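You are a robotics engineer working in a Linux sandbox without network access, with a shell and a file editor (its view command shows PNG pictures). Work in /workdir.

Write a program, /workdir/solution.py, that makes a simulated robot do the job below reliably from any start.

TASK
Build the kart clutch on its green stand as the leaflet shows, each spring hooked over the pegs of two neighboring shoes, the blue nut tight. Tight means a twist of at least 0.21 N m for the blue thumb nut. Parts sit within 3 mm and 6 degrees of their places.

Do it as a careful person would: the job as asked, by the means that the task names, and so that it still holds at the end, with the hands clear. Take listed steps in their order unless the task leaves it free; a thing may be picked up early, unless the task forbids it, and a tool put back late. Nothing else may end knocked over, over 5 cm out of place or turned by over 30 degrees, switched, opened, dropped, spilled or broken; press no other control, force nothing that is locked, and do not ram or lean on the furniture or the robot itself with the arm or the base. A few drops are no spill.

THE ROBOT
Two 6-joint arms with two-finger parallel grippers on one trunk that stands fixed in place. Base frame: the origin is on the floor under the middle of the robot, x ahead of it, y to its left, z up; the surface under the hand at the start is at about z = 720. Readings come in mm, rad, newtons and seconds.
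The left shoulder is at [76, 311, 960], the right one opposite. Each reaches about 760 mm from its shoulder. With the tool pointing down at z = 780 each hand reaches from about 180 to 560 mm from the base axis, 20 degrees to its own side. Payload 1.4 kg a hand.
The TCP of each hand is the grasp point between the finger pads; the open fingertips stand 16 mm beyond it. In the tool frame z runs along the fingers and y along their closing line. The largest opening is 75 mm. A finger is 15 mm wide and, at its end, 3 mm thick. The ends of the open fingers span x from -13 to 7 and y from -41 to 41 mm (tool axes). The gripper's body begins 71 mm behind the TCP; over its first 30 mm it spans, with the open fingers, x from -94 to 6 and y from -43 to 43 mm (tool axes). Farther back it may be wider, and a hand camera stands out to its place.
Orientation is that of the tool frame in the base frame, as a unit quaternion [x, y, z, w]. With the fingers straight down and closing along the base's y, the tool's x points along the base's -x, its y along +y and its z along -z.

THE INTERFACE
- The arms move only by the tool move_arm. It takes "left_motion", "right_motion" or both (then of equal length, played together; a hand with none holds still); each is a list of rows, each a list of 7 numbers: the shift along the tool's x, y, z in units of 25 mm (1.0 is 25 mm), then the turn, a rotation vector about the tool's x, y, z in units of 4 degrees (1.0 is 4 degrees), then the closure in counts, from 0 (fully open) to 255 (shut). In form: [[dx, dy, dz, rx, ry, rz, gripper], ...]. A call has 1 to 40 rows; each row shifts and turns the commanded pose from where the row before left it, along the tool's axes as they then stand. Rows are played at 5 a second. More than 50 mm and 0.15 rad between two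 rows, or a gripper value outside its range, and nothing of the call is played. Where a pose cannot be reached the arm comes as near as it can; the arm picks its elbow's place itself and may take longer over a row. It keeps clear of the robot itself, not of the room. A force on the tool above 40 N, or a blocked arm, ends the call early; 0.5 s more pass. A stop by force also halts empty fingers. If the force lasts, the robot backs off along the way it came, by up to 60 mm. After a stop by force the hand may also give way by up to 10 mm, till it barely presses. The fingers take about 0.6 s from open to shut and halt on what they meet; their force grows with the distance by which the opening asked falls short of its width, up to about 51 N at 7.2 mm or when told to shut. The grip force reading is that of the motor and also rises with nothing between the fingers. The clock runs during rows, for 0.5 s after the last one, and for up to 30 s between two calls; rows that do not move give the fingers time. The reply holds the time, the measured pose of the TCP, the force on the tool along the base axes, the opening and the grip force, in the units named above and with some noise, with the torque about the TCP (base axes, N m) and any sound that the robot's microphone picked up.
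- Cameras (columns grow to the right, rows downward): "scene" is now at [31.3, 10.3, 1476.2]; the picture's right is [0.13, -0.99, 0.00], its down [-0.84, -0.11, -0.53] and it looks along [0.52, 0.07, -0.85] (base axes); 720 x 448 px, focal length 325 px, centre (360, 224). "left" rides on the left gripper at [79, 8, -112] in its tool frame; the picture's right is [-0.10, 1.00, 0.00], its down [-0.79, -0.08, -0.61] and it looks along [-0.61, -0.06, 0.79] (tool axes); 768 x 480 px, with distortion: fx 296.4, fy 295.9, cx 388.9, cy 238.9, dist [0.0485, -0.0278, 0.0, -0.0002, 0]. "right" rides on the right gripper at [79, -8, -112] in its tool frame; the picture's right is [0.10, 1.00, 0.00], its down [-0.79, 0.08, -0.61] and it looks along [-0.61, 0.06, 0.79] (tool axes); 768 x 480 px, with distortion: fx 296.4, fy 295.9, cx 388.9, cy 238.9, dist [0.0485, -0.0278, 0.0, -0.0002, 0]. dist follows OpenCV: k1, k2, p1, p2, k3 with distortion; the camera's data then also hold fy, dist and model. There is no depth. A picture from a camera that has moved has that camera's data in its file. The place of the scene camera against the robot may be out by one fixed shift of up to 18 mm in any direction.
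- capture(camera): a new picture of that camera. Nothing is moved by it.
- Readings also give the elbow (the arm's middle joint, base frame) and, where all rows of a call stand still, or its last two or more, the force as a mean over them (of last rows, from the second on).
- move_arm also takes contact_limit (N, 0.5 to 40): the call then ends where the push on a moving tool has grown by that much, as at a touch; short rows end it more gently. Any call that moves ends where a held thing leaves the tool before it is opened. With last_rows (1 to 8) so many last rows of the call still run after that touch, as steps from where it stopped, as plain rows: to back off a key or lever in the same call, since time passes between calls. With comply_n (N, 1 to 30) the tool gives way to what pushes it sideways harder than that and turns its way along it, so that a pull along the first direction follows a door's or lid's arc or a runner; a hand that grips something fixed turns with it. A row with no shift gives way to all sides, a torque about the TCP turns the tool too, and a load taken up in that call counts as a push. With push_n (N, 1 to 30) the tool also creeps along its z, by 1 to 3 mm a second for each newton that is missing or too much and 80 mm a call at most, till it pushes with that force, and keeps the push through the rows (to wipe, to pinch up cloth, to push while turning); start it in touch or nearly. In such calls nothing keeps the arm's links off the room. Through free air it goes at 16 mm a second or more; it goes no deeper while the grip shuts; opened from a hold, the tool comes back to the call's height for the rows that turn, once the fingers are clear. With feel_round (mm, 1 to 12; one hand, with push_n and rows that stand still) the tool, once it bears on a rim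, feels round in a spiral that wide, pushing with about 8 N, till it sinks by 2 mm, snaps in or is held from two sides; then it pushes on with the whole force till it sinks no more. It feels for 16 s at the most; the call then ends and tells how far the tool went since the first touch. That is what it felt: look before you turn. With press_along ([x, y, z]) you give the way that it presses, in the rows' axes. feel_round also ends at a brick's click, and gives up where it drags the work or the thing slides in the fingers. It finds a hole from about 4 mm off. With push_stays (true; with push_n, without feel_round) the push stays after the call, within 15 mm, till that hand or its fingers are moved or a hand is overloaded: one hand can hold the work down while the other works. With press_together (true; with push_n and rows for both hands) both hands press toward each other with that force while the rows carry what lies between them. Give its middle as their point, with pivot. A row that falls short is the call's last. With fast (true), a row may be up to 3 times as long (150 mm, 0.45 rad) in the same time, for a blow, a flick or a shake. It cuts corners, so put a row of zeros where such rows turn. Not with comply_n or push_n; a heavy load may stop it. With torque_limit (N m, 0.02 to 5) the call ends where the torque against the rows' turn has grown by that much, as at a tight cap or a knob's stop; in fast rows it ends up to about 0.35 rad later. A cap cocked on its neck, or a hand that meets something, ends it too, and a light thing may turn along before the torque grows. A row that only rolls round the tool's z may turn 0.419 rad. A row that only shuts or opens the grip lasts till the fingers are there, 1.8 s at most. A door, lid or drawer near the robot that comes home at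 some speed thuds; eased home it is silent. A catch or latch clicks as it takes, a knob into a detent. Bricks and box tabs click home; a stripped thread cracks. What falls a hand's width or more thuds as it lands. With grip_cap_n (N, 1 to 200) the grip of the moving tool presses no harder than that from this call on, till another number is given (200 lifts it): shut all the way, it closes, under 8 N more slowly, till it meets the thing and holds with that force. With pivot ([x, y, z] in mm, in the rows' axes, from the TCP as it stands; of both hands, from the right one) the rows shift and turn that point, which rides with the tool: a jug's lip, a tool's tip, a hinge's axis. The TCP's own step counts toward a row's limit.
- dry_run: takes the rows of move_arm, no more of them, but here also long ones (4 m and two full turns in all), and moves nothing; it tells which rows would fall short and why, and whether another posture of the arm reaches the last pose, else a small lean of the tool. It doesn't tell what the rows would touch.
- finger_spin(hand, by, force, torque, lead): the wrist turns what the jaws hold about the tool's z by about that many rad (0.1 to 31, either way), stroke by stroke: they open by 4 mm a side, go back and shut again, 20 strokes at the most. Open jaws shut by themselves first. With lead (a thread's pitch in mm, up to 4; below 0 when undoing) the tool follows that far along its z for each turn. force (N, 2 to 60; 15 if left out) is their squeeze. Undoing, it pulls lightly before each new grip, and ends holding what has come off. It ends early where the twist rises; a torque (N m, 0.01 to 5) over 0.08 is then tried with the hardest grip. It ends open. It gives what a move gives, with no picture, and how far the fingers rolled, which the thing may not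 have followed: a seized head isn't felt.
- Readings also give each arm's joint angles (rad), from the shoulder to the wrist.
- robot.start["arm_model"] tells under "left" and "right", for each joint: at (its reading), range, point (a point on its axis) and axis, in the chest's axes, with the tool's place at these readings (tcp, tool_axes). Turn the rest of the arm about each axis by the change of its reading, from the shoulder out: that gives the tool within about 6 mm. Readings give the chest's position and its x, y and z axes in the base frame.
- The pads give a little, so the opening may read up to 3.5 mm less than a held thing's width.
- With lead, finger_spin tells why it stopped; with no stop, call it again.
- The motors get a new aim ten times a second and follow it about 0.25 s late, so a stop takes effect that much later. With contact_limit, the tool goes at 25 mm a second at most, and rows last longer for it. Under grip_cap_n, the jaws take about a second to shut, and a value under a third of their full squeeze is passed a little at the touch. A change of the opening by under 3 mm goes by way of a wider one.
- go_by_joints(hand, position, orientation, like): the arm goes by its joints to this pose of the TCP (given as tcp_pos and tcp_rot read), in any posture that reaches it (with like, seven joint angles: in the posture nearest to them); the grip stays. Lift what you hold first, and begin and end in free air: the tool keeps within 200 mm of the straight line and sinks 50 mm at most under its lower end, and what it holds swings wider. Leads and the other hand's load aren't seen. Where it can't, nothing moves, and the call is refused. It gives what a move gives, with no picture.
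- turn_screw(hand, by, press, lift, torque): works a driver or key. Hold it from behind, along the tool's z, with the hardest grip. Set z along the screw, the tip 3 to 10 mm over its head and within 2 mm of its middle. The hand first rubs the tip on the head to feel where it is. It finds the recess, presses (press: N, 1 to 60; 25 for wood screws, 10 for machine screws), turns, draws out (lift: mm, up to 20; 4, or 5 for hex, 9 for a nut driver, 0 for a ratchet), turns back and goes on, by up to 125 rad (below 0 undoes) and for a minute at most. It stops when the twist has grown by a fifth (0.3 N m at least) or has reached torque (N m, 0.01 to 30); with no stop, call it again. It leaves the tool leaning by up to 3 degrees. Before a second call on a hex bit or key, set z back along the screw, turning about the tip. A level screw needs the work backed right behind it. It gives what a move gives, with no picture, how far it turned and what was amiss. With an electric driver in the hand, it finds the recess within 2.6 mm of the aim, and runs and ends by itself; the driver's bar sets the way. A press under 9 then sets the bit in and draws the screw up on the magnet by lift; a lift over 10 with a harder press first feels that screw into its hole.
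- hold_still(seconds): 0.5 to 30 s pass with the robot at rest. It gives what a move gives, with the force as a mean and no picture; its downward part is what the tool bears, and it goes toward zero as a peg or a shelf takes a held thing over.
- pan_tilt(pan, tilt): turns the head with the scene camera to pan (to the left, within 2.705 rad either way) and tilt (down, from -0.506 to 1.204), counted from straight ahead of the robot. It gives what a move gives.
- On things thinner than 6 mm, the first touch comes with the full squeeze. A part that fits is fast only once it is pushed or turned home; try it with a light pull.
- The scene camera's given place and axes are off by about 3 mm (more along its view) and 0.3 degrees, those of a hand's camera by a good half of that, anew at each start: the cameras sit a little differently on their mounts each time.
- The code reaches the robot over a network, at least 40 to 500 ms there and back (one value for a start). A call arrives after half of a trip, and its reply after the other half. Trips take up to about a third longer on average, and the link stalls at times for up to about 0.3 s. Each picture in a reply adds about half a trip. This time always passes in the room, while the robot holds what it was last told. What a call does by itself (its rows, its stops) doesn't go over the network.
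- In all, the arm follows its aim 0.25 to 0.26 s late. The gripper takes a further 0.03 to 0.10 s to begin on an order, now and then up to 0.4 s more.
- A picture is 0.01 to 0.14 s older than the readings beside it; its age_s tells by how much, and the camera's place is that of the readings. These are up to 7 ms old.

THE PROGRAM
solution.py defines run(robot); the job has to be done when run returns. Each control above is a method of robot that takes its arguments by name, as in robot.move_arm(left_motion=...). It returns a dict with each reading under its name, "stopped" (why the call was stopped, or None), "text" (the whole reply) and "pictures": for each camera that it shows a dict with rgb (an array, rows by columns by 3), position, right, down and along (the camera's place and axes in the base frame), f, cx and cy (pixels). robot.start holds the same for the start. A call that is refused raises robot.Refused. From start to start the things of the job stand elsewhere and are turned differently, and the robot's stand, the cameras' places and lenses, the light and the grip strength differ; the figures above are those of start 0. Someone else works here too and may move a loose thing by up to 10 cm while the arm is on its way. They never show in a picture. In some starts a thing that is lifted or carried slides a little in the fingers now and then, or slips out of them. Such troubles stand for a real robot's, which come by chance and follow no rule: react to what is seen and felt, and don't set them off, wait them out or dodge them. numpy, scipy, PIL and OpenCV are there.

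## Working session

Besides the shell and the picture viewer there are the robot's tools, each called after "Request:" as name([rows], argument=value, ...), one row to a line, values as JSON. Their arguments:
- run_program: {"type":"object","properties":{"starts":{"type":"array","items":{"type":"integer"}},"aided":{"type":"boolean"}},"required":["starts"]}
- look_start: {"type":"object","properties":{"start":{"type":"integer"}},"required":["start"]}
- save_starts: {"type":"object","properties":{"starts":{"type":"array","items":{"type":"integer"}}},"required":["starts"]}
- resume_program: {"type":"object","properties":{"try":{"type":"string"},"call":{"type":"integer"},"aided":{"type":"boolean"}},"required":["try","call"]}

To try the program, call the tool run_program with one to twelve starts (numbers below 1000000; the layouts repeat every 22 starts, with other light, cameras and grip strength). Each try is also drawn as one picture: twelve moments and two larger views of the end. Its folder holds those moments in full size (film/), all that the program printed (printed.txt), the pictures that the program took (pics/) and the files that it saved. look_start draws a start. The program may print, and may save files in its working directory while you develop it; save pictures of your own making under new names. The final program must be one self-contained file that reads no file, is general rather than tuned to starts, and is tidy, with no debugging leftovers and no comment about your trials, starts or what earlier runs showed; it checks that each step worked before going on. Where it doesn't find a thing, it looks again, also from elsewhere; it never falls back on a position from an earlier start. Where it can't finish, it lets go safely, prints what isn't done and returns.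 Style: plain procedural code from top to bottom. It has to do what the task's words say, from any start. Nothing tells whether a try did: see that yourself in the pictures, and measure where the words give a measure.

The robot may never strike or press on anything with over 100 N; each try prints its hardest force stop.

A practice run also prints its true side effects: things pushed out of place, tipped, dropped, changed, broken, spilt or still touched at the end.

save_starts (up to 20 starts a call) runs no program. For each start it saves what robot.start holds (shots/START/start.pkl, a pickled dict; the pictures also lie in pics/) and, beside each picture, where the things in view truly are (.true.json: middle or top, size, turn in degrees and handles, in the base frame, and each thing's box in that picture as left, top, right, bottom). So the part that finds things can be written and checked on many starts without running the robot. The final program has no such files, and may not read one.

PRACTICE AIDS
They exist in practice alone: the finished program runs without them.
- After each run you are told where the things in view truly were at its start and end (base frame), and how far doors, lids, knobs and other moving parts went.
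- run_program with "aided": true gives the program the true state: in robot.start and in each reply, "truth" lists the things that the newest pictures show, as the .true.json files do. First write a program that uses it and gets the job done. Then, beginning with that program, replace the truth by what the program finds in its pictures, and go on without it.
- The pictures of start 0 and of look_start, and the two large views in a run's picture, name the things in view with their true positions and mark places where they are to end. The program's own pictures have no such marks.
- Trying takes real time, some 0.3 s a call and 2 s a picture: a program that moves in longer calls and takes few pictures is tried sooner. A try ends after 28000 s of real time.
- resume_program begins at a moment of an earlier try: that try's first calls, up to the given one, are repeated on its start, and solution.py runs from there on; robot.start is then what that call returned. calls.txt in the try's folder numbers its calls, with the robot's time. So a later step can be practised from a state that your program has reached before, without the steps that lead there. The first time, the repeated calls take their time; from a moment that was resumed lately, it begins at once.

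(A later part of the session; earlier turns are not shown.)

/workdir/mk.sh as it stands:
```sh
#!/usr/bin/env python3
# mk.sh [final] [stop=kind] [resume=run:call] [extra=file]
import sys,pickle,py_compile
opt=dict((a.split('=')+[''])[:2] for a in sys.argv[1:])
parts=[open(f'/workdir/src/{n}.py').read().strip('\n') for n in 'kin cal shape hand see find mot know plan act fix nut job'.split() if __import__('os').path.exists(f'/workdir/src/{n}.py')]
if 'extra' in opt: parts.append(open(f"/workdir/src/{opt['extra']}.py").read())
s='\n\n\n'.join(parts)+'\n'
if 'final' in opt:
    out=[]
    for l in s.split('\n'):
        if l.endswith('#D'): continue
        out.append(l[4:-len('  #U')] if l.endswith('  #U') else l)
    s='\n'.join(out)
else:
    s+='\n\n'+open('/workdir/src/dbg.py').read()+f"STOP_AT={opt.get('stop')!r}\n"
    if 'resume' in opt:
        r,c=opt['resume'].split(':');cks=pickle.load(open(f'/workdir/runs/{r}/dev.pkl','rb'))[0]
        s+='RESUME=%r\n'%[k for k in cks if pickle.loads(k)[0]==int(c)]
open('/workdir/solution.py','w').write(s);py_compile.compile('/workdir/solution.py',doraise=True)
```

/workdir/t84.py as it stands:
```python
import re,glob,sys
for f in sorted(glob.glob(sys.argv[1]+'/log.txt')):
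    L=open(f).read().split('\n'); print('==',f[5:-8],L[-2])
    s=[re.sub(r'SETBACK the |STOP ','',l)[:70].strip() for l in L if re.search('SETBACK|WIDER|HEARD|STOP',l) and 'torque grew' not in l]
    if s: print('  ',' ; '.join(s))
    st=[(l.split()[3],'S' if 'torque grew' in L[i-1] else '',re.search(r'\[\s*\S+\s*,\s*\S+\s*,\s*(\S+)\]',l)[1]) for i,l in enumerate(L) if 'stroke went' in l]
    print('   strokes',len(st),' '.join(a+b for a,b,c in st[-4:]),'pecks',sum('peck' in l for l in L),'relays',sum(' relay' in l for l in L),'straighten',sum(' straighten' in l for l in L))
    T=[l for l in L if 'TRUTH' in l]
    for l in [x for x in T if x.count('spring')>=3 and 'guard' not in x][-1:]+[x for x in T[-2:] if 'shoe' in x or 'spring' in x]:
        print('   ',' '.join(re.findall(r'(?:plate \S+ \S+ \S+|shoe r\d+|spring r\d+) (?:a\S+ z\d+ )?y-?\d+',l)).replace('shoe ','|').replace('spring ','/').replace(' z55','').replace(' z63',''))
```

```bash
cd /workdir && ./mk.sh && wc -l src/*.py && ls runs | tail -15 && python3 t84.py 'runs/023*' | cut -c1-260 | head -120
```

```text
   223 src/act.py
   204 src/cal.py
    95 src/dbg.py
    22 src/e1.py
     7 src/e10.py
    20 src/e2.py
    14 src/e3.py
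    30 src/e4.py
    21 src/e5.py
    59 src/e6.py
    18 src/e7.py
     8 src/e8.py
    21 src/e9.py
    88 src/find.py
   257 src/fix.py
    33 src/hand.py
   134 src/job.py
   125 src/kin.py
   161 src/know.py
   240 src/mot.py
    77 src/nut.py
   233 src/plan.py
   180 src/see.py
    94 src/shape.py
    40 src/x1.py
    32 src/x2.py
    45 src/x3.py
    57 src/x4.py
    33 src/x_common.py
  2571 total
022_start80
022_start81
022_start85
023_start101
023_start104
023_start105
023_start106
023_start88
023_start89
023_start90
023_start91
023_start92
023_start94
023_start98
023_start99
== 023_start101 2258 end, cpu 307
   1479 left stopped in row 12 (left hand): the held thing left the tool; ; 1479 bush slipped out of the fingers
   strokes 22 0.10S 0.24 0.08S 0.24 pecks 45 relays 12 straighten 3
    plate (0 0 47) y3 |r33 a2 y3 |r33 a3 y2 |r33 a3 y2 |r33 a3 y3 /r38 a47 y47 /r38 a47 y48 /r38 a48 y48 /r38 a48 y48
    plate (0 0 47) y-1 |r33 a-2 y-1 |r33 a-2 y-2 |r33 a-2 y-2 |r33 a0 y-1 /r37 a44 y43 /r37 a44 y44 /r38 a43 y43 /r38 a43 y44
    plate (0 0 47) y-1 |r33 a-2 y-1 |r33 a-2 y-2 |r33 a-2 y-2 |r33 a0 y-1 /r37 a44 y43 /r37 a44 y44 /r38 a43 y43 /r38 a43 y44
== 023_start104 3503 end, cpu 346
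   139 spacer is not where it was ; 506 shoe does not go on ; 1454 spring is not where it was ; 1712 spring cannot be found ; 1959 spring cannot be found ; 2238 spring cannot be found ; 2498 spring cannot be found ; 2740 spring cannot be found ; 3003 spring ca
   strokes 0  pecks 58 relays 8 straighten 3
    plate (0 0 47) y1 |r33 a2 y1 |r33 a2 y3 |r33 a2 y5 |r34 a-0 y-0
    plate (0 0 47) y1 |r33 a2 y1 |r33 a2 y3 |r33 a2 y5 |r34 a-0 y-0
== 023_start105 1565 end, cpu 151
   229 left stopped in row 9 (left hand): the held thing left the tool; ; 229 plate slipped out of the fingers ; 428 right stopped in row 8 (right hand): the held thing left the tool ; 428 shoe slipped out of the fingers ; 629 right stopped in row 12 (right ha
   strokes 0  pecks 5 relays 4 straighten 0
    plate (0 0 47) y3 |r33 a4 y3 |r33 a4 y3 |r33 a4 y3
    plate (0 0 47) y3 |r33 a4 y3 |r33 a4 y3 |r33 a4 y3
== 023_start106 2092 end, cpu 261
   1042 spring is not where it was
   strokes 23 1.84S 0.25 0.09S 0.23 pecks 29 relays 11 straighten 2
    plate (0 0 47) y4 |r33 a3 y3 |r33 a3 y3 |r33 a3 y4 |r33 a3 y4 /r38 a47 y49 /r39 a48 y48 /r39 a48 y48 /r40 a49 y48
    plate (0 0 47) y-0 |r33 a-0 y-0 |r33 a-0 y-0 |r33 a-0 y-1 |r33 a-0 y-1 /r37 a44 y45 /r39 a44 y44 /r39 a44 y44 /r40 a45 y44
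    plate (0 0 47) y-0 |r33 a-0 y-0 |r33 a-0 y-0 |r33 a-0 y-1 |r33 a-0 y-1 /r37 a44 y45 /r39 a44 y44 /r39 a44 y44 /r40 a45 y44
== 023_start88 3197 end, cpu 317
   1086 spring is not where it was ; 1363 spring cannot be found ; 1608 spring cannot be found ; 1862 spring cannot be found ; 2162 spring cannot be found ; 2406 spring cannot be found ; 2656 spring cannot be found ; 2929 spring cannot be found ; 3189 spring c
   strokes 0  pecks 21 relays 8 straighten 1
    plate (-0 0 47) y2 |r33 a2 y1 |r33 a2 y1 |r33 a2 y2 |r33 a2 y2
    plate (-0 0 47) y2 |r33 a2 y1 |r33 a2 y1 |r33 a2 y2 |r33 a2 y2
== 023_start89 2133 end, cpu 269
   828 weight is not where it was
   strokes 19 2.06 2.06 1.76S 0.25 pecks 41 relays 8 straighten 3
    plate (0 0 47) y2 |r33 a2 y1 |r33 a2 y2 |r33 a2 y4 |r33 a2 y4 /r38 a47 y47 /r38 a47 y48 /r38 a47 y49 /r39 a48 y48
    plate (-0 0 47) y-1 |r33 a-0 y-1 |r33 a-0 y-2 |r33 a-0 y1 |r33 a-0 y1 /r37 a44 y46 /r38 a45 y44 /r38 a45 y45 /r39 a44 y45
    plate (-0 0 47) y-1 |r33 a-0 y-1 |r33 a-0 y-2 |r33 a-0 y1 |r33 a-0 y1 /r37 a44 y46 /r38 a45 y44 /r38 a45 y45 /r39 a44 y45
== 023_start90 3420 end, cpu 313
   1119 spring is not where it was ; 1399 spring cannot be found ; 1673 spring cannot be found ; 1946 spring cannot be found ; 2231 spring cannot be found ; 2540 spring cannot be found ; 2836 spring cannot be found ; 3120 spring cannot be found ; 3411 spring c
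   strokes 0  pecks 37 relays 7 straighten 1
    plate (0 0 47) y2 |r33 a2 y2 |r33 a2 y2 |r33 a2 y3 |r33 a4 y2
    plate (0 0 47) y2 |r33 a2 y2 |r33 a2 y2 |r33 a2 y3 |r33 a4 y2
== 023_start91 3265 end, cpu 301
   493 shoe is not where it was ; 1150 spring is not where it was ; 1415 spring cannot be found ; 1653 spring cannot be found ; 1925 spring cannot be found ; 2195 spring cannot be found ; 2466 spring cannot be found ; 2732 spring cannot be found ; 2988 spring 
   strokes 0  pecks 29 relays 6 straighten 2
    plate (0 0 47) y2 |r33 a2 y2 |r33 a2 y2 |r33 a2 y3 |r33 a2 y4
    plate (0 0 47) y2 |r33 a2 y2 |r33 a2 y2 |r33 a2 y3 |r33 a2 y4
== 023_start92 1759 end, cpu 259
   1390 SETBACK no way is found to hold the spring for its seat ; 1436 SETBACK no way is found to hold the spring for its seat ; 1481 SETBACK no way is found to hold the spring for its seat ; 1526 SETBACK no way is found to hold the spring for its seat ; 1570 
   strokes 0  pecks 53 relays 16 straighten 4
    plate (0 0 47) y2 |r33 a2 y2 |r33 a2 y4 |r33 a4 y3 |r34 a3 y1
    plate (0 0 47) y2 |r33 a2 y2 |r33 a2 y4 |r33 a4 y3 |r34 a3 y1
== 023_start94 2086 end, cpu 247
   1034 spring is not where it was
   strokes 19 2.06 2.06 0.83S 0.23 pecks 29 relays 7 straighten 2
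    plate (0 0 47) y2 |r33 a2 y0 |r33 a2 y2 |r33 a2 y3 |r33 a4 y2 /r37 a46 y47 /r38 a47 y48 /r39 a46 y47 /r39 a46 y48
    plate (-0 0 47) y1 |r33 a-0 y2 |r33 a2 y-1 |r33 a2 y1 |r33 a2 y2 /r37 a46 y47 /r38 a45 y47 /r39 a46 y46 /r39 a46 y47
    plate (-0 0 47) y1 |r33 a-0 y2 |r33 a2 y-1 |r33 a2 y1 |r33 a2 y2 /r37 a46 y47 /r38 a45 y47 /r39 a46 y46 /r39 a46 y47
== 023_start98 3916 end, cpu 344
   1194 spring is not where it was ; 1519 spring cannot be found ; 1870 spring cannot be found ; 2229 spring cannot be found ; 2573 spring cannot be found ; 2925 spring cannot be found ; 3222 spring cannot be found ; 3557 spring cannot be found ; 3907 spring c
   strokes 0  pecks 33 relays 3 straighten 4
    plate (0 0 47) y1 |r33 a2 y1 |r33 a2 y1 |r33 a2 y1 |r33 a2 y4
    plate (0 0 47) y1 |r33 a2 y1 |r33 a2 y1 |r33 a2 y1 |r33 a2 y4
== 023_start99 2204 end, cpu 279
   147 spacer is not where it was ; 415 spacer does not go on
   strokes 20 2.06 2.03 0.11S 0.23 pecks 65 relays 8 straighten 3
    plate (0 0 47) y3 |r32 a4 y3 |r33 a4 y0 |r33 a4 y3 |r34 a2 y3 /r37 a46 y49 /r38 a49 y47 /r39 a46 y48 /r39 a48 y47
    plate (0 0 47) y-1 |r33 a-2 y-4 |r33 a0 y-1 |r33 a0 y-1 |r34 a-2 y-1 /r38 a45 y43 /r39 a44 y43
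    plate (0 0 47) y-1 |r33 a-2 y-4 |r33 a0 y-1 |r33 a0 y-1 |r34 a-2 y-1 /r38 a45 y43 /r39 a44 y43
```

```bash
cd /workdir && cat src/know.py src/see.py src/shape.py
```

```text
FOUND = 0.4
LEDGE = {"board": 16, "stand": 10, "plate": 4.8, "shoe": 16, "guard": 1.3, "drum": 35}


def at_height(xy, z):
    return np.c_[xy, np.full(len(xy), z)]


def middle(part):
    return apply(part.T, [0, 0, part.shape.height / 2])


def upright(part):
    return part.T[2, 2] > 0.9


def without(things, *some):
    return [part for part in things if not any(part is other for other in some)]


def neighbours(part, within):
    return [other for other in without(W.things, part) if np.linalg.norm(middle(other)[:2] - middle(part)[:2]) < within + other.shape.radius]


def ground(xy):
    """The height of what a small thing would rest on at these places: the bench, the board with its ribs, the stand and what is on it."""
    heights = np.full(len(xy), TABLE)
    for base in [part for part in W.things if part.kind in ("board", "stand")] + W.built:
        cell = np.clip(np.round((apply(inv(base.T), at_height(xy, TABLE))[:, :2] + base.shape.half) * 4).astype(int), 0, 8 * base.shape.half - 1)
        relief = np.minimum(base.shape.relief[cell[:, 1], cell[:, 0]], LEDGE.get(base.kind, 0))
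        heights = np.where(relief > 0, np.maximum(heights, np.round(base.T[2, 3]) + relief), heights)
    return heights


def stances(part, floor):
    """The poses in which a thing may rest at about its place, a list for each way to rest."""
    centre = np.r_[middle(part)[:2], floor]
    period = KINDS[part.kind].period
    ways = [[turn(a, centre) for a in np.arange(0, period or 1e-3, min(0.26, 4 / part.shape.radius))]]
    if part.kind in ("weight", "bush"):
        ways.append([turn(a, centre) @ pose(rot([0, math.pi / 2, 0]), [-part.shape.height / 2, 0, part.shape.radius]) for a in np.arange(0, math.pi, 0.2)])
    return ways


def refit(shot, part, others, shift=3.0):
    """A resting thing's pose fitted to a picture, and how well that agrees."""
    spin = 0.1 if KINDS[part.kind].period or not upright(part) else 1e-4
    move, agree = fit(shot, [part], pose(None, middle(part)), [shift, shift, 0.1, 1e-3, 1e-3, spin], others)
    return move @ part.T, agree


def track(shot, part, radius):
    """Follows a thing whose way of resting is known to where a picture shows it. Tells how well that agrees: 0 if it is out of sight."""
    others = neighbours(part, part.shape.radius + 40)
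    T, agree = refit(shot, thing(part.kind, search(shot, part, radius, [part.T], others) if radius else part.T), others)
    show(shot, [thing(part.kind, T)], others, "track %s %.2f" % (part.kind, agree))  #D
    if agree > FOUND:
        part.T = T
    return agree


def locate(shots, part, radius, least=0.36):
    """Finds out how a thing rests near its place: it is sought in the first picture and checked in the others."""
    others = neighbours(part, part.shape.radius + 40)
    small, centre = part.shape.radius < 25, middle(part)[:2]
    floors = np.unique(ground(np.vstack([arc(radius + 5, centre), arc(radius / 2, centre), centre]))) if small else [TABLE]
    best = (part.T, 0.0)
    for floor in floors:
        for poses in stances(part, floor):
            found = thing(part.kind, search(shots[0], thing(part.kind, poses[0]), radius, poses, others))
            found.T, agree = refit(shots[0], found, others)
            agree = np.mean([agree] + [refit(shot, found, others, 2.0)[1] for shot in shots[1:]]) * (1 if upright(found) else 0.9)
            points = apply(found.T, part.shape.points)
            foot = points[points[:, 2] < points[:, 2].min() + 1, :2]
            if small and ground(np.vstack([foot, foot.mean(0)])).max() != floor:
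                agree *= 0.7
            if any(other.sure and other.kind == part.kind and np.linalg.norm(middle(other) - middle(found)) < 6 for other in others):
                continue
            if agree > best[1]:
                best = (found.T, agree)
    show(shots[0], [thing(part.kind, best[0])], others, "%s %.2f" % (part.kind, best[1]))  #D
    part.sure = best[1] > least
    if part.sure:
        part.T = best[0]


def flat_side(shot, part):
    """For each quarter turn of the stand or the plate, how well the picture agrees with the flat of its shaft or bore."""
    scores = []
    for a in QUARTERS:
        trial = thing(part.kind, part.T @ turn(a))
        points, along, at = visible_edges(shot, [trial])
        top = (part.shape.owner[at] == 2) & (part.shape.points[at, 2] == part.shape.prisms[2].high)
        agree = 0.0
        if top.sum() > 15:
            agree = align(shot, lambda move: (points[top], along[top]), pose(None, points[top].mean(0)), [0.4, 0.4, 0.3, 1e-3, 1e-3, 0.01], 1.2)[1]
        scores.append(agree)
        show(shot, [trial], (), "flat %.2f" % agree, around=part.shape.prisms[2].high)  #D
    return np.array(scores)


def rolled(T, angle):
    """A spring's pose, rolled about its own axis."""
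    return T @ pose(rot([angle, 0, 0]), 3.7 * UP) @ pose(None, -3.7 * UP)


def roll(shot, T):
    """How far a spring is plainly rolled about its axis, by the shape of its eyes in a picture."""
    rolls = np.radians(np.arange(-65, 66, 5))
    red, scores = tint(shot.soft, 1), np.zeros(len(rolls))
    coil = project(shot, apply(T, [(x, y, z) for x in (-12.5, 12.5) for y, z in arc(4, (0, 3.7))]))
    free = cv2.fillConvexPoly(shot.free.copy(), cv2.convexHull(np.round(coil).astype(np.int32)), 0)
    for x in (-EYE, EYE):
        centre = apply(T, [[x, 0, 3.7]])
        scale = shot.K[0, 0] / apply(inv(shot.C), centre)[0, 2]
        uv = project(shot, centre) + np.argwhere(disc(5.5 * scale)) - math.ceil(5.5 * scale)
        uv = uv[sample(free, uv) > 0]
        if len(uv) > 30:
            patches = sample(red, uv + np.argwhere(np.ones((7, 7)))[:, None] - 3)
            eyes = [project(shot, apply(rolled(T, a), at_height(3.25 / 20 * arc(20) + [x, 0], 3.7))) for a in rolls]
            wires = ramp(np.array([cdist(uv, eye).min(1) for eye in eyes]), 0.7 * scale + 1.2, 0.7 * scale - 1.2)
            wires -= wires.mean(1, keepdims=True)
            scores += (wires @ patches.T).max(1) / (np.linalg.norm(wires, axis=1) + 1e-6)
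    say("  roll %.0f %.3f" % (math.degrees(rolls[scores.argmax()]), scores.max() / (1e-9 + scores[len(rolls) // 2])), [x["tilt"] for x in DEV.truth or [] if "spring" in x["name"]])  #D
    return rolls[scores.argmax()] if scores.max() > 1.025 * scores[len(rolls) // 2] else 0.0


def best_views(shots, part):
    """The picture that shows a thing whole and largest, and the best one from another side."""
    def worth(shot):
        uv = np.round(project(shot, at_height(arc(part.shape.radius + 20, middle(part)[:2]), TABLE + 10))).astype(int)
        seen = shot.free[np.clip(uv[:, 1], 0, 479), np.clip(uv[:, 0], 0, 767)].mean() * ~hidden(at_height([middle(part)[:2]], TABLE + 18), shot.C[:3, 3], tall)[0]
        offset = shot.C[:3, 3] - middle(part)
        return seen ** 3 * offset[2] / (offset @ offset)

    tall = [other for other in neighbours(part, 60) if other.shape.height > 30]
    worths = np.array([worth(shot) for shot in shots])
    first, *rest = [shots[k] for k in np.argsort(-worths) if worths[k] >= 0.3 * worths.max()]
    way = unit(first.C[:3, 3] - middle(part))
    return [first] + [shot for shot in rest if unit(shot.C[:3, 3] - middle(part)) @ way < 0.9][:1]


def first_look(shots, scene):
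    """Finds all things in the scene picture, measures them in the hands' pictures, and lines the scene camera up with these."""
    wanted = {name: sort.count for name, sort in KINDS.items()}
    W.things, pairs = spot(scene, wanted, [])[0], []
    for part in W.things:
        if part.kind in ("stand", "drum", "plate", "guard", "nut", "spacer"):
            rough = middle(part)[:2]
            locate(best_views(shots, part)[:1], part, 45)
            pairs += [(rough, middle(part)[:2])] * bool(part.sure)
    A = cv2.estimateAffinePartial2D(*np.float32(pairs).transpose(1, 0, 2).copy(), ransacReprojThreshold=8)[0] if len(pairs) > 2 else None
    if A is not None:
        eye = scene.C[:3, 3]
        target = np.r_[A @ np.r_[eye[:2], 1], TABLE + (eye[2] - TABLE) * math.hypot(*A[:, 0])]
        W.head = turn(heading(A[:, 0]), target) @ pose(None, -eye)
        scene.C = W.head @ scene.C
        say("head", target - eye, math.degrees(heading(A[:, 0])), [round(float(np.linalg.norm(A @ np.r_[a, 1] - b)), 1) for a, b in pairs])  #D
    W.things, W.bench = spot(scene, wanted, [])
    for part in W.things:
        locate(best_views(shots, part), part, 30 if part.kind == "board" else 12)
STRIDES = np.linspace(0, 1, 48) ** 1.5


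def thing(kind, T):
    return SimpleNamespace(kind=kind, shape=SHAPES[kind], T=T, sure=False, oriented=kind not in ("stand", "plate"), flats=np.zeros(4))


def hidden(points, eye, things):
    """Which points have one of the things between them and the eye."""
    blocked = np.zeros(len(points), bool)
    ways = (eye - points) / np.linalg.norm(eye - points, axis=1)[:, None]
    for other in things:
        shape, to_part = other.shape, inv(other.T)
        if not (np.linalg.norm(np.cross(ways, other.T[:3, 3] - eye), axis=1) < shape.radius + shape.height).any():
            continue
        p, d = apply(to_part, points), ways @ other.T[:3, :3] + 1e-9
        ends = (np.array([[-shape.half, -shape.half, 0], [shape.half, shape.half, shape.height]])[:, None] - p) / d
        near, far = np.maximum(ends.min(0).max(1), 0.6), ends.max(0).min(1)
        at = np.flatnonzero((far > near) & ~blocked)
        t = near[at, None] + (far - near)[at, None] * STRIDES
        x = p[at, None] + t[..., None] * d[at, None]
        cell = np.clip(np.round((x[..., :2] + shape.half) * 4).astype(int), 0, 8 * shape.half - 1)
        blocked[at] = ((x[..., 2] > 0) & (x[..., 2] < shape.relief[cell[..., 1], cell[..., 0]])).any(1)
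    return blocked


def free_view(shot):
    """Where the picture is not covered by the hand's own gripper."""
    mask = np.zeros(shot.rgb.shape[:2], np.uint8)
    mask[3:-3, 3:-3] = 1
    if shot.hand in SIDE:
        to_camera = inv(camera_mount(shot.hand))
        for piece in gripper_corners(shot.opening)[:5]:
            uv = pixels(shot, apply(to_camera, piece))
            cv2.fillConvexPoly(mask, cv2.convexHull(np.round(uv).astype(np.int32)), 0)
    return cv2.erode(mask, np.ones((7, 7), np.uint8))


def prepare(shot):
    rgb = shot.rgb.astype(np.float32)
    shot.soft = cv2.GaussianBlur(np.sqrt(rgb / np.median(rgb[:200]) + 0.05), (0, 0), 0.7)
    shot.free = free_view(shot)
    return shot


def altered(shot, **changes):
    return SimpleNamespace(**{**vars(shot), **changes})


def tint(colours, channel):
    """How much more red there is than green (channel 1) or blue (channel 2)."""
    return (colours[..., 0] - colours[..., channel]) / (colours[..., 0] + colours[..., channel])


def brass_about(shot, T, low, gap):
    """How brassy a picture is within the outline of a weight, from a height up, and in a band at a gap around that."""
    def outline(grown):
        uv = project(shot, apply(T, np.vstack([at_height(arc(4.4 + grown), z) for z in (low, 24.5)])))
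        return cv2.fillConvexPoly(np.zeros_like(shot.free), cv2.convexHull(np.round(uv * 16).astype(np.int32)), 1, shift=4) > 0

    return [np.r_[tint(shot.soft[where], 2), 0] for where in (outline(0), outline(gap + 3) & ~outline(gap))]


def suited(shot, kind):
    """The picture as it shows a kind of part best: springs by their redness alone."""
    return altered(shot, soft=np.dstack([1.5 * tint(shot.soft, 1)] * 2)) if kind == "spring" else shot


def visible_edges(shot, group, others=()):
    """Places and directions of those edge points of a group of things that the picture should show."""
    eye = shot.C[:3, 3]
    found = []
    for part in group:
        shape = part.shape
        facing = np.einsum("nfk,nk->nf", shape.faces, apply(inv(part.T), eye) - shape.points) > 0
        at = np.flatnonzero(np.where(shape.smooth, facing[:, 0] != facing[:, 1], facing.any(1)))
        points = apply(part.T, shape.points[at])
        uv = np.round(project(shot, points)).astype(int)
        ok = shot.free[np.clip(uv[:, 1], 0, shot.free.shape[0] - 1), np.clip(uv[:, 0], 0, shot.free.shape[1] - 1)] > 0
        at = at[ok]
        lifted = shape.points[at] + 0.4 * shape.faces[at, 0] + 0.4 * shape.faces[at, 1] * [1, 1, 0] + 0.2 * UP
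        at = at[~hidden(apply(part.T, lifted), eye, list(group) + list(others))]
        found.append(np.c_[apply(part.T, shape.points[at]), shape.along[at] @ part.T[:3, :3].T, at])
    found = np.vstack(found)
    return found[:, :3], found[:, 3:6], found[:, 6].astype(int)


def edge_offsets(shot, points, along, spread):
    """For each edge point: how far across it the picture has an edge, how clear that is, and the way across."""
    uv = project(shot, points)
    run = project(shot, points + along) - uv
    run /= np.linalg.norm(run, axis=1)[:, None] + 1e-9
    across = run[:, ::-1] * [1, -1]
    steps = np.arange(-2.5 * spread - 1, 2.5 * spread + 1.01, 0.5)
    line = uv[:, None] + steps[:, None] * across[:, None]
    profile = sum(sample(shot.soft, line + k * run[:, None]) for k in (-1, 0, 1)) / 3
    slope = np.linalg.norm(profile[:, 2:] - profile[:, :-2], axis=-1)
    a, b, c = slope[:, :-2], slope[:, 1:-1], slope[:, 2:]
    offset = steps[2:-2] + 0.25 * (c - a) / np.maximum(2 * b - a - c, 1e-9)
    clear = np.where((b >= a) & (b > c), b ** 2 / (b ** 2 + 0.03 ** 2), 0)
    best = np.argmax(clear * np.sqrt(b) * np.exp(-0.5 * (steps[2:-2] / spread) ** 2), axis=1)[:, None]
    clear = np.take_along_axis(clear, best, 1)[:, 0]
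    return np.where(clear > 0, np.take_along_axis(offset, best, 1)[:, 0], 0), clear, across


def align(shot, edges, frame, sigma, spread, move=np.eye(4)):
    """Finds the rigid motion that lays edge points onto the picture's edges. sigma: how far they may shift and turn in the frame.
    move: the motion to begin with. Returns the motion and the share of the points that agree."""
    first = inv(frame) @ move @ frame
    x = np.r_[first[:3, 3], rotvec(first[:3, :3])]
    prior = np.asarray(sigma, float) ** -2
    for step in range(12):
        if step % 4 == 0:
            points, along = edges(move)
        if len(points) < 12:
            return move, 0.0
        now = apply(move, points)
        reach = max(0.8, spread * 0.78 ** step)
        offset, clear, across = edge_offsets(shot, now, along @ move[:3, :3].T, reach)
        uv = project(shot, now)
        slope = np.stack([((project(shot, now + 0.1 * axis) - uv) * across).sum(1) * 10 for axis in frame[:3, :3].T], 1)
        J = np.c_[slope, np.cross(apply(inv(frame), now) - x[:3], slope)]
        w = clear / (1 + (offset / reach) ** 2) ** 2 * min(1, 100 / len(points)) / 0.5 ** 2
        x = x + np.linalg.solve(J.T @ (J * w[:, None]) + np.diag(prior), J.T @ (w * offset) - prior * x)
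        move = frame @ pose(rot(x[3:]), x[:3]) @ inv(frame)
    return move, float(np.mean(clear * np.exp(-0.5 * (offset / 0.9) ** 2)))


def fit(shot, group, frame, sigma, others=(), spread=3.0, start=np.eye(4)):
    """Aligns a rigid group of things with the picture."""
    def edges(move):
        points, along, _ = visible_edges(shot, [thing(part.kind, move @ part.T) for part in group], others)
        return apply(inv(move), points), along @ move[:3, :3]

    return align(suited(shot, group[0].kind), edges, frame, sigma, spread, start)


def measure_mount(shots):
    """How a hand's camera sits on its mount, from where the open fingers show in its pictures."""
    hand = shots[0].hand
    view = prepare(altered(shots[0], rgb=np.median([s.rgb for s in shots], 0), C=W.mount[hand]))
    points = np.vstack([a + (b - a) * np.linspace(0.2, 0.8, 6)[:, None] for a, b in zip(FINGER_OUTLINE, FINGER_OUTLINE[1:])])
    along = np.repeat([unit(d) for d in np.diff(FINGER_OUTLINE, axis=0)], 6, 0)
    both = [np.vstack([v, v * [1, -1, 1]]) for v in (points, along)]
    move, agree = align(view, lambda move: both, W.mount[hand], [1.6, 1.6, 2.5, 0.003, 0.003, 0.003], 7.0)
    error = inv(W.mount[hand]) @ inv(move) @ W.mount[hand]
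    say("mount", hand, error[:3, 3], agree)  #D
    if agree > 0.5:
        W.model[hand][11:17] = np.r_[error[:3, 3], rotvec(error[:3, :3])]


def search(shot, part, radius, poses, others=()):
    """Tries each of the poses at all level shifts within a radius. Returns the best."""
    centre = apply(part.T, [0, 0, 0.6 * part.shape.height])
    cell = max(0.6, np.linalg.norm(centre - shot.C[:3, 3]) / shot.K[0, 0] * 1.2)
    r = math.ceil(radius / cell)
    n = r + math.ceil((part.shape.radius + 1.5 * part.shape.height) / cell)
    xs, ys = np.meshgrid(np.arange(-n, n + 1) * cell, np.arange(-n, n + 1) * cell)
    uv = project(shot, centre + np.stack([xs, ys, 0 * xs], -1))
    flat, free = sample(suited(shot, part.kind).soft, uv), sample(shot.free, uv)
    gx, gy = cv2.Sobel(flat, -1, 1, 0) / 8, cv2.Sobel(flat, -1, 0, 1) / 8
    maps = []
    for a in np.arange(12) * math.pi / 12:
        across = ((gy * math.cos(a) - gx * math.sin(a)) ** 2).sum(-1)
        lengthwise = ((gx * math.cos(a) + gy * math.sin(a)) ** 2).sum(-1)
        strength = (across - lengthwise) / (across + 4 * lengthwise + 0.03 ** 2)
        maps.append(cv2.GaussianBlur(np.where(free > 0, np.maximum(strength, 0), 0.2).astype(np.float32), (0, 0), 0.7))
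    best = (-1.0, part.T)
    for T in poses:
        points, along, _ = visible_edges(shot, [thing(part.kind, T)], others)
        keep = slice(None, None, max(1, len(points) // 150))
        a, b = (on_plane(shot.C, apply(inv(shot.C), p[keep]), centre[2])[:, :2] for p in (points, points + along))
        bins = np.round(np.arctan2(*(b - a).T[::-1]) * 12 / math.pi).astype(int) % 12
        total = np.zeros((2 * r + 1, 2 * r + 1), np.float32)
        for k, (i, j) in zip(bins, np.clip(np.round((a - centre[:2]) / cell).astype(int) + n - r, 0, 2 * (n - r))):
            total += maps[k][j:j + 2 * r + 1, i:i + 2 * r + 1]
        _, score, _, at = cv2.minMaxLoc(total / (len(a) + 15))
        if score > best[0]:
            best = (score, pose(None, np.r_[(np.array(at) - r) * cell, 0]) @ T)
    return best[1]
def arc(radius, at=(0, 0), span=180):
    a = np.radians(np.linspace(-span, span, max(14, round(radius * span / 40)), endpoint=span < 180))
    return radius * np.c_[np.cos(a), np.sin(a)] + at


def oblong(length, width, at=(0, 0)):
    return np.array([[1, -1], [1, 1], [-1, 1], [-1, -1]]) * [length / 2, width / 2] + at


def dee(radius, flat):
    """A circle with a flat toward +x."""
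    return -arc(radius, span=180 - math.degrees(math.acos(flat / radius)))


def cog(tip, root, teeth):
    a = (np.repeat(np.arange(teeth), 4) + np.tile([-0.36, -0.07, 0.07, 0.36], teeth)) * 2 * math.pi / teeth
    return np.c_[np.cos(a), np.sin(a)] * np.tile([root, tip, tip, root], teeth)[:, None]


def prism(outline, low, high, hole=False, rounded=False, frame=None):
    return SimpleNamespace(outline=outline[::-1] if hole else outline, low=low, high=high, hole=hole, rounded=rounded, frame=frame)


def prism_edges(p):
    """Points on a prism's edges: place, direction, the normals of the two faces, and whether it shows only as an outline."""
    rows = []
    step = np.roll(p.outline, -1, 0) - p.outline
    along = np.c_[step / np.linalg.norm(step, axis=1)[:, None], np.zeros(len(step))]
    out = np.cross(along, UP)
    height = p.high - p.low
    for i, corner in enumerate(p.outline):
        n = max(1, round(np.linalg.norm(step[i]) / 1.5))
        for k in range(n):
            xy = corner + step[i] * (k + 0.5) / n
            rows.append([*xy, p.high, *along[i], *out[i], *UP, p.rounded])
            rows.append([*xy, p.low, *along[i], *out[i], *-UP, p.rounded])
        n = round(height / 2)
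        for k in range(n if n > 1 else 0):
            rows.append([*corner, p.low + height * (k + 0.5) / n, *UP, *out[i - 1], *out[i], out[i] @ out[i - 1] > 0.8])
    rows = np.array(rows)
    if p.frame is not None:
        rows[:, :12] = (rows[:, :12].reshape(-1, 3) @ p.frame[:3, :3].T).reshape(-1, 12)
        rows[:, :3] += p.frame[:3, 3]
    return rows


def solid(*prisms):
    """A part made of prisms: its edges and a map of its heights, at four cells to the millimetre."""
    edges = [prism_edges(p) for p in prisms]
    rows = np.vstack(edges)
    half = math.ceil(abs(rows[:, :2]).max()) + 2
    relief = np.zeros((8 * half, 8 * half), np.float32)
    for p in prisms:
        if p.frame is None:
            cv2.fillPoly(relief, [np.round((p.outline + half) * 64).astype(np.int32)], 0 if p.hole else p.high, shift=4)
    j, i = np.nonzero(relief[::16, ::16])
    cloud = np.vstack([rows[rows[:, 2] > 0, :3], np.c_[4 * i - half, 4 * j - half, relief[16 * j, 16 * i]]])
    cloud = cloud[np.unique(np.round(cloud / 2.5), axis=0, return_index=True)[1]]
    cloud = cloud[np.argsort(-cloud[:, 2], kind="stable")]
    tops = cloud[np.unique(np.round(cloud[:, :2] / 12), axis=0, return_index=True)[1]]
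    return SimpleNamespace(cloud=cloud, tops=tops, points=rows[:, :3], along=rows[:, 3:6], faces=rows[:, 6:12].reshape(-1, 2, 3), smooth=rows[:, 12] > 0, relief=relief, half=half,
                           height=rows[:, 2].max() + rows[:, 2].min(), radius=np.linalg.norm(rows[:, :2], axis=1).max(), prisms=prisms, owner=np.repeat(np.arange(len(edges)), [len(e) for e in edges]))


def ring(outer, inner, low, high):
    return prism(arc(outer), low, high), prism(arc(inner), low, high, hole=True)


def turn(angle, p=(0, 0, 0)):
    return pose(rot(UP * angle), p)


LUG = 35.5
PEG = np.array([4.65, 13.85])
POCKET = np.array([-8.0, 12.3])
EYE = 18.75
QUARTERS = [k * math.pi / 2 for k in range(4)]
SHAPES = {
    "stand": solid(prism(oblong(130.1, 130.1), 0, 10), prism(arc(19.85), 10, 28), prism(dee(9.3, 7.4), 28, 93.8), prism(arc(4.5), 93.8, 108.5)),
    "board": solid(prism(oblong(124, 196), 0, 4), prism(oblong(28, 196, (-48, 0)), 4, 16), prism(oblong(13, 196), 4, 11.4), prism(oblong(15, 60, (48, 0)), 4, 12)),
    "spacer": solid(*ring(14.3, 10.1, 0.3, 7.7)),
    "plate": solid(prism(arc(48), 0, 4.8), prism(arc(13.6), 4.8, 17.6), prism(dee(9.7, 7.9), 0, 17.6, hole=True),
                   *[prism(oblong(8.8, 4.6, (LUG, 0)) @ rot(UP * a)[:2, :2].T, 4.8, 18) for a in QUARTERS]),
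    "shoe": solid(prism(np.vstack([arc(48.1, (-LUG, 0), 41.1), arc(22.5, (-LUG, 0), 41.1)[::-1]]), 0, 16), prism(oblong(10.7, 6.7), 0, 16, hole=True),
                  prism(arc(4.85, POCKET), 0, 16, hole=True), prism(arc(1.35, PEG), 16, 23.5), prism(arc(1.35, PEG * [1, -1]), 16, 23.5)),
    "weight": solid(prism(arc(4.4), 0.8, 24.2, rounded=True)),
    "spring": solid(prism(arc(3.55), -11.8, 11.8, frame=pose(rot([0, math.pi / 2, 0]), [0, 0, 3.7])),
                    *[prism(arc(r, (x, 0)), 3.5, 3.9, hole=r < 3) for x in (-EYE, EYE) for r in (4, 2.5)]),
    "bush": solid(prism(arc(12.35), 1, 39, rounded=True), prism(arc(11), 0, 40, hole=True)),
    "guard": solid(prism(arc(46), 0, 1.3), prism(arc(16.3), 1.3, 10.3), prism(arc(13.2), 0, 10.3, hole=True)),
    "drum": solid(prism(arc(53), 0, 35), prism(cog(21, 15.5, 12), 43, 50), prism(arc(13.5), 0, 50, hole=True)),
    "washer": solid(*ring(14.3, 5.7, 0.3, 2.7)),
    "nut": solid(prism(arc(9), 0, 4), prism(arc(15.9), 4, 15.7), prism(arc(5.1), 0, 15.7, hole=True)),
}
```

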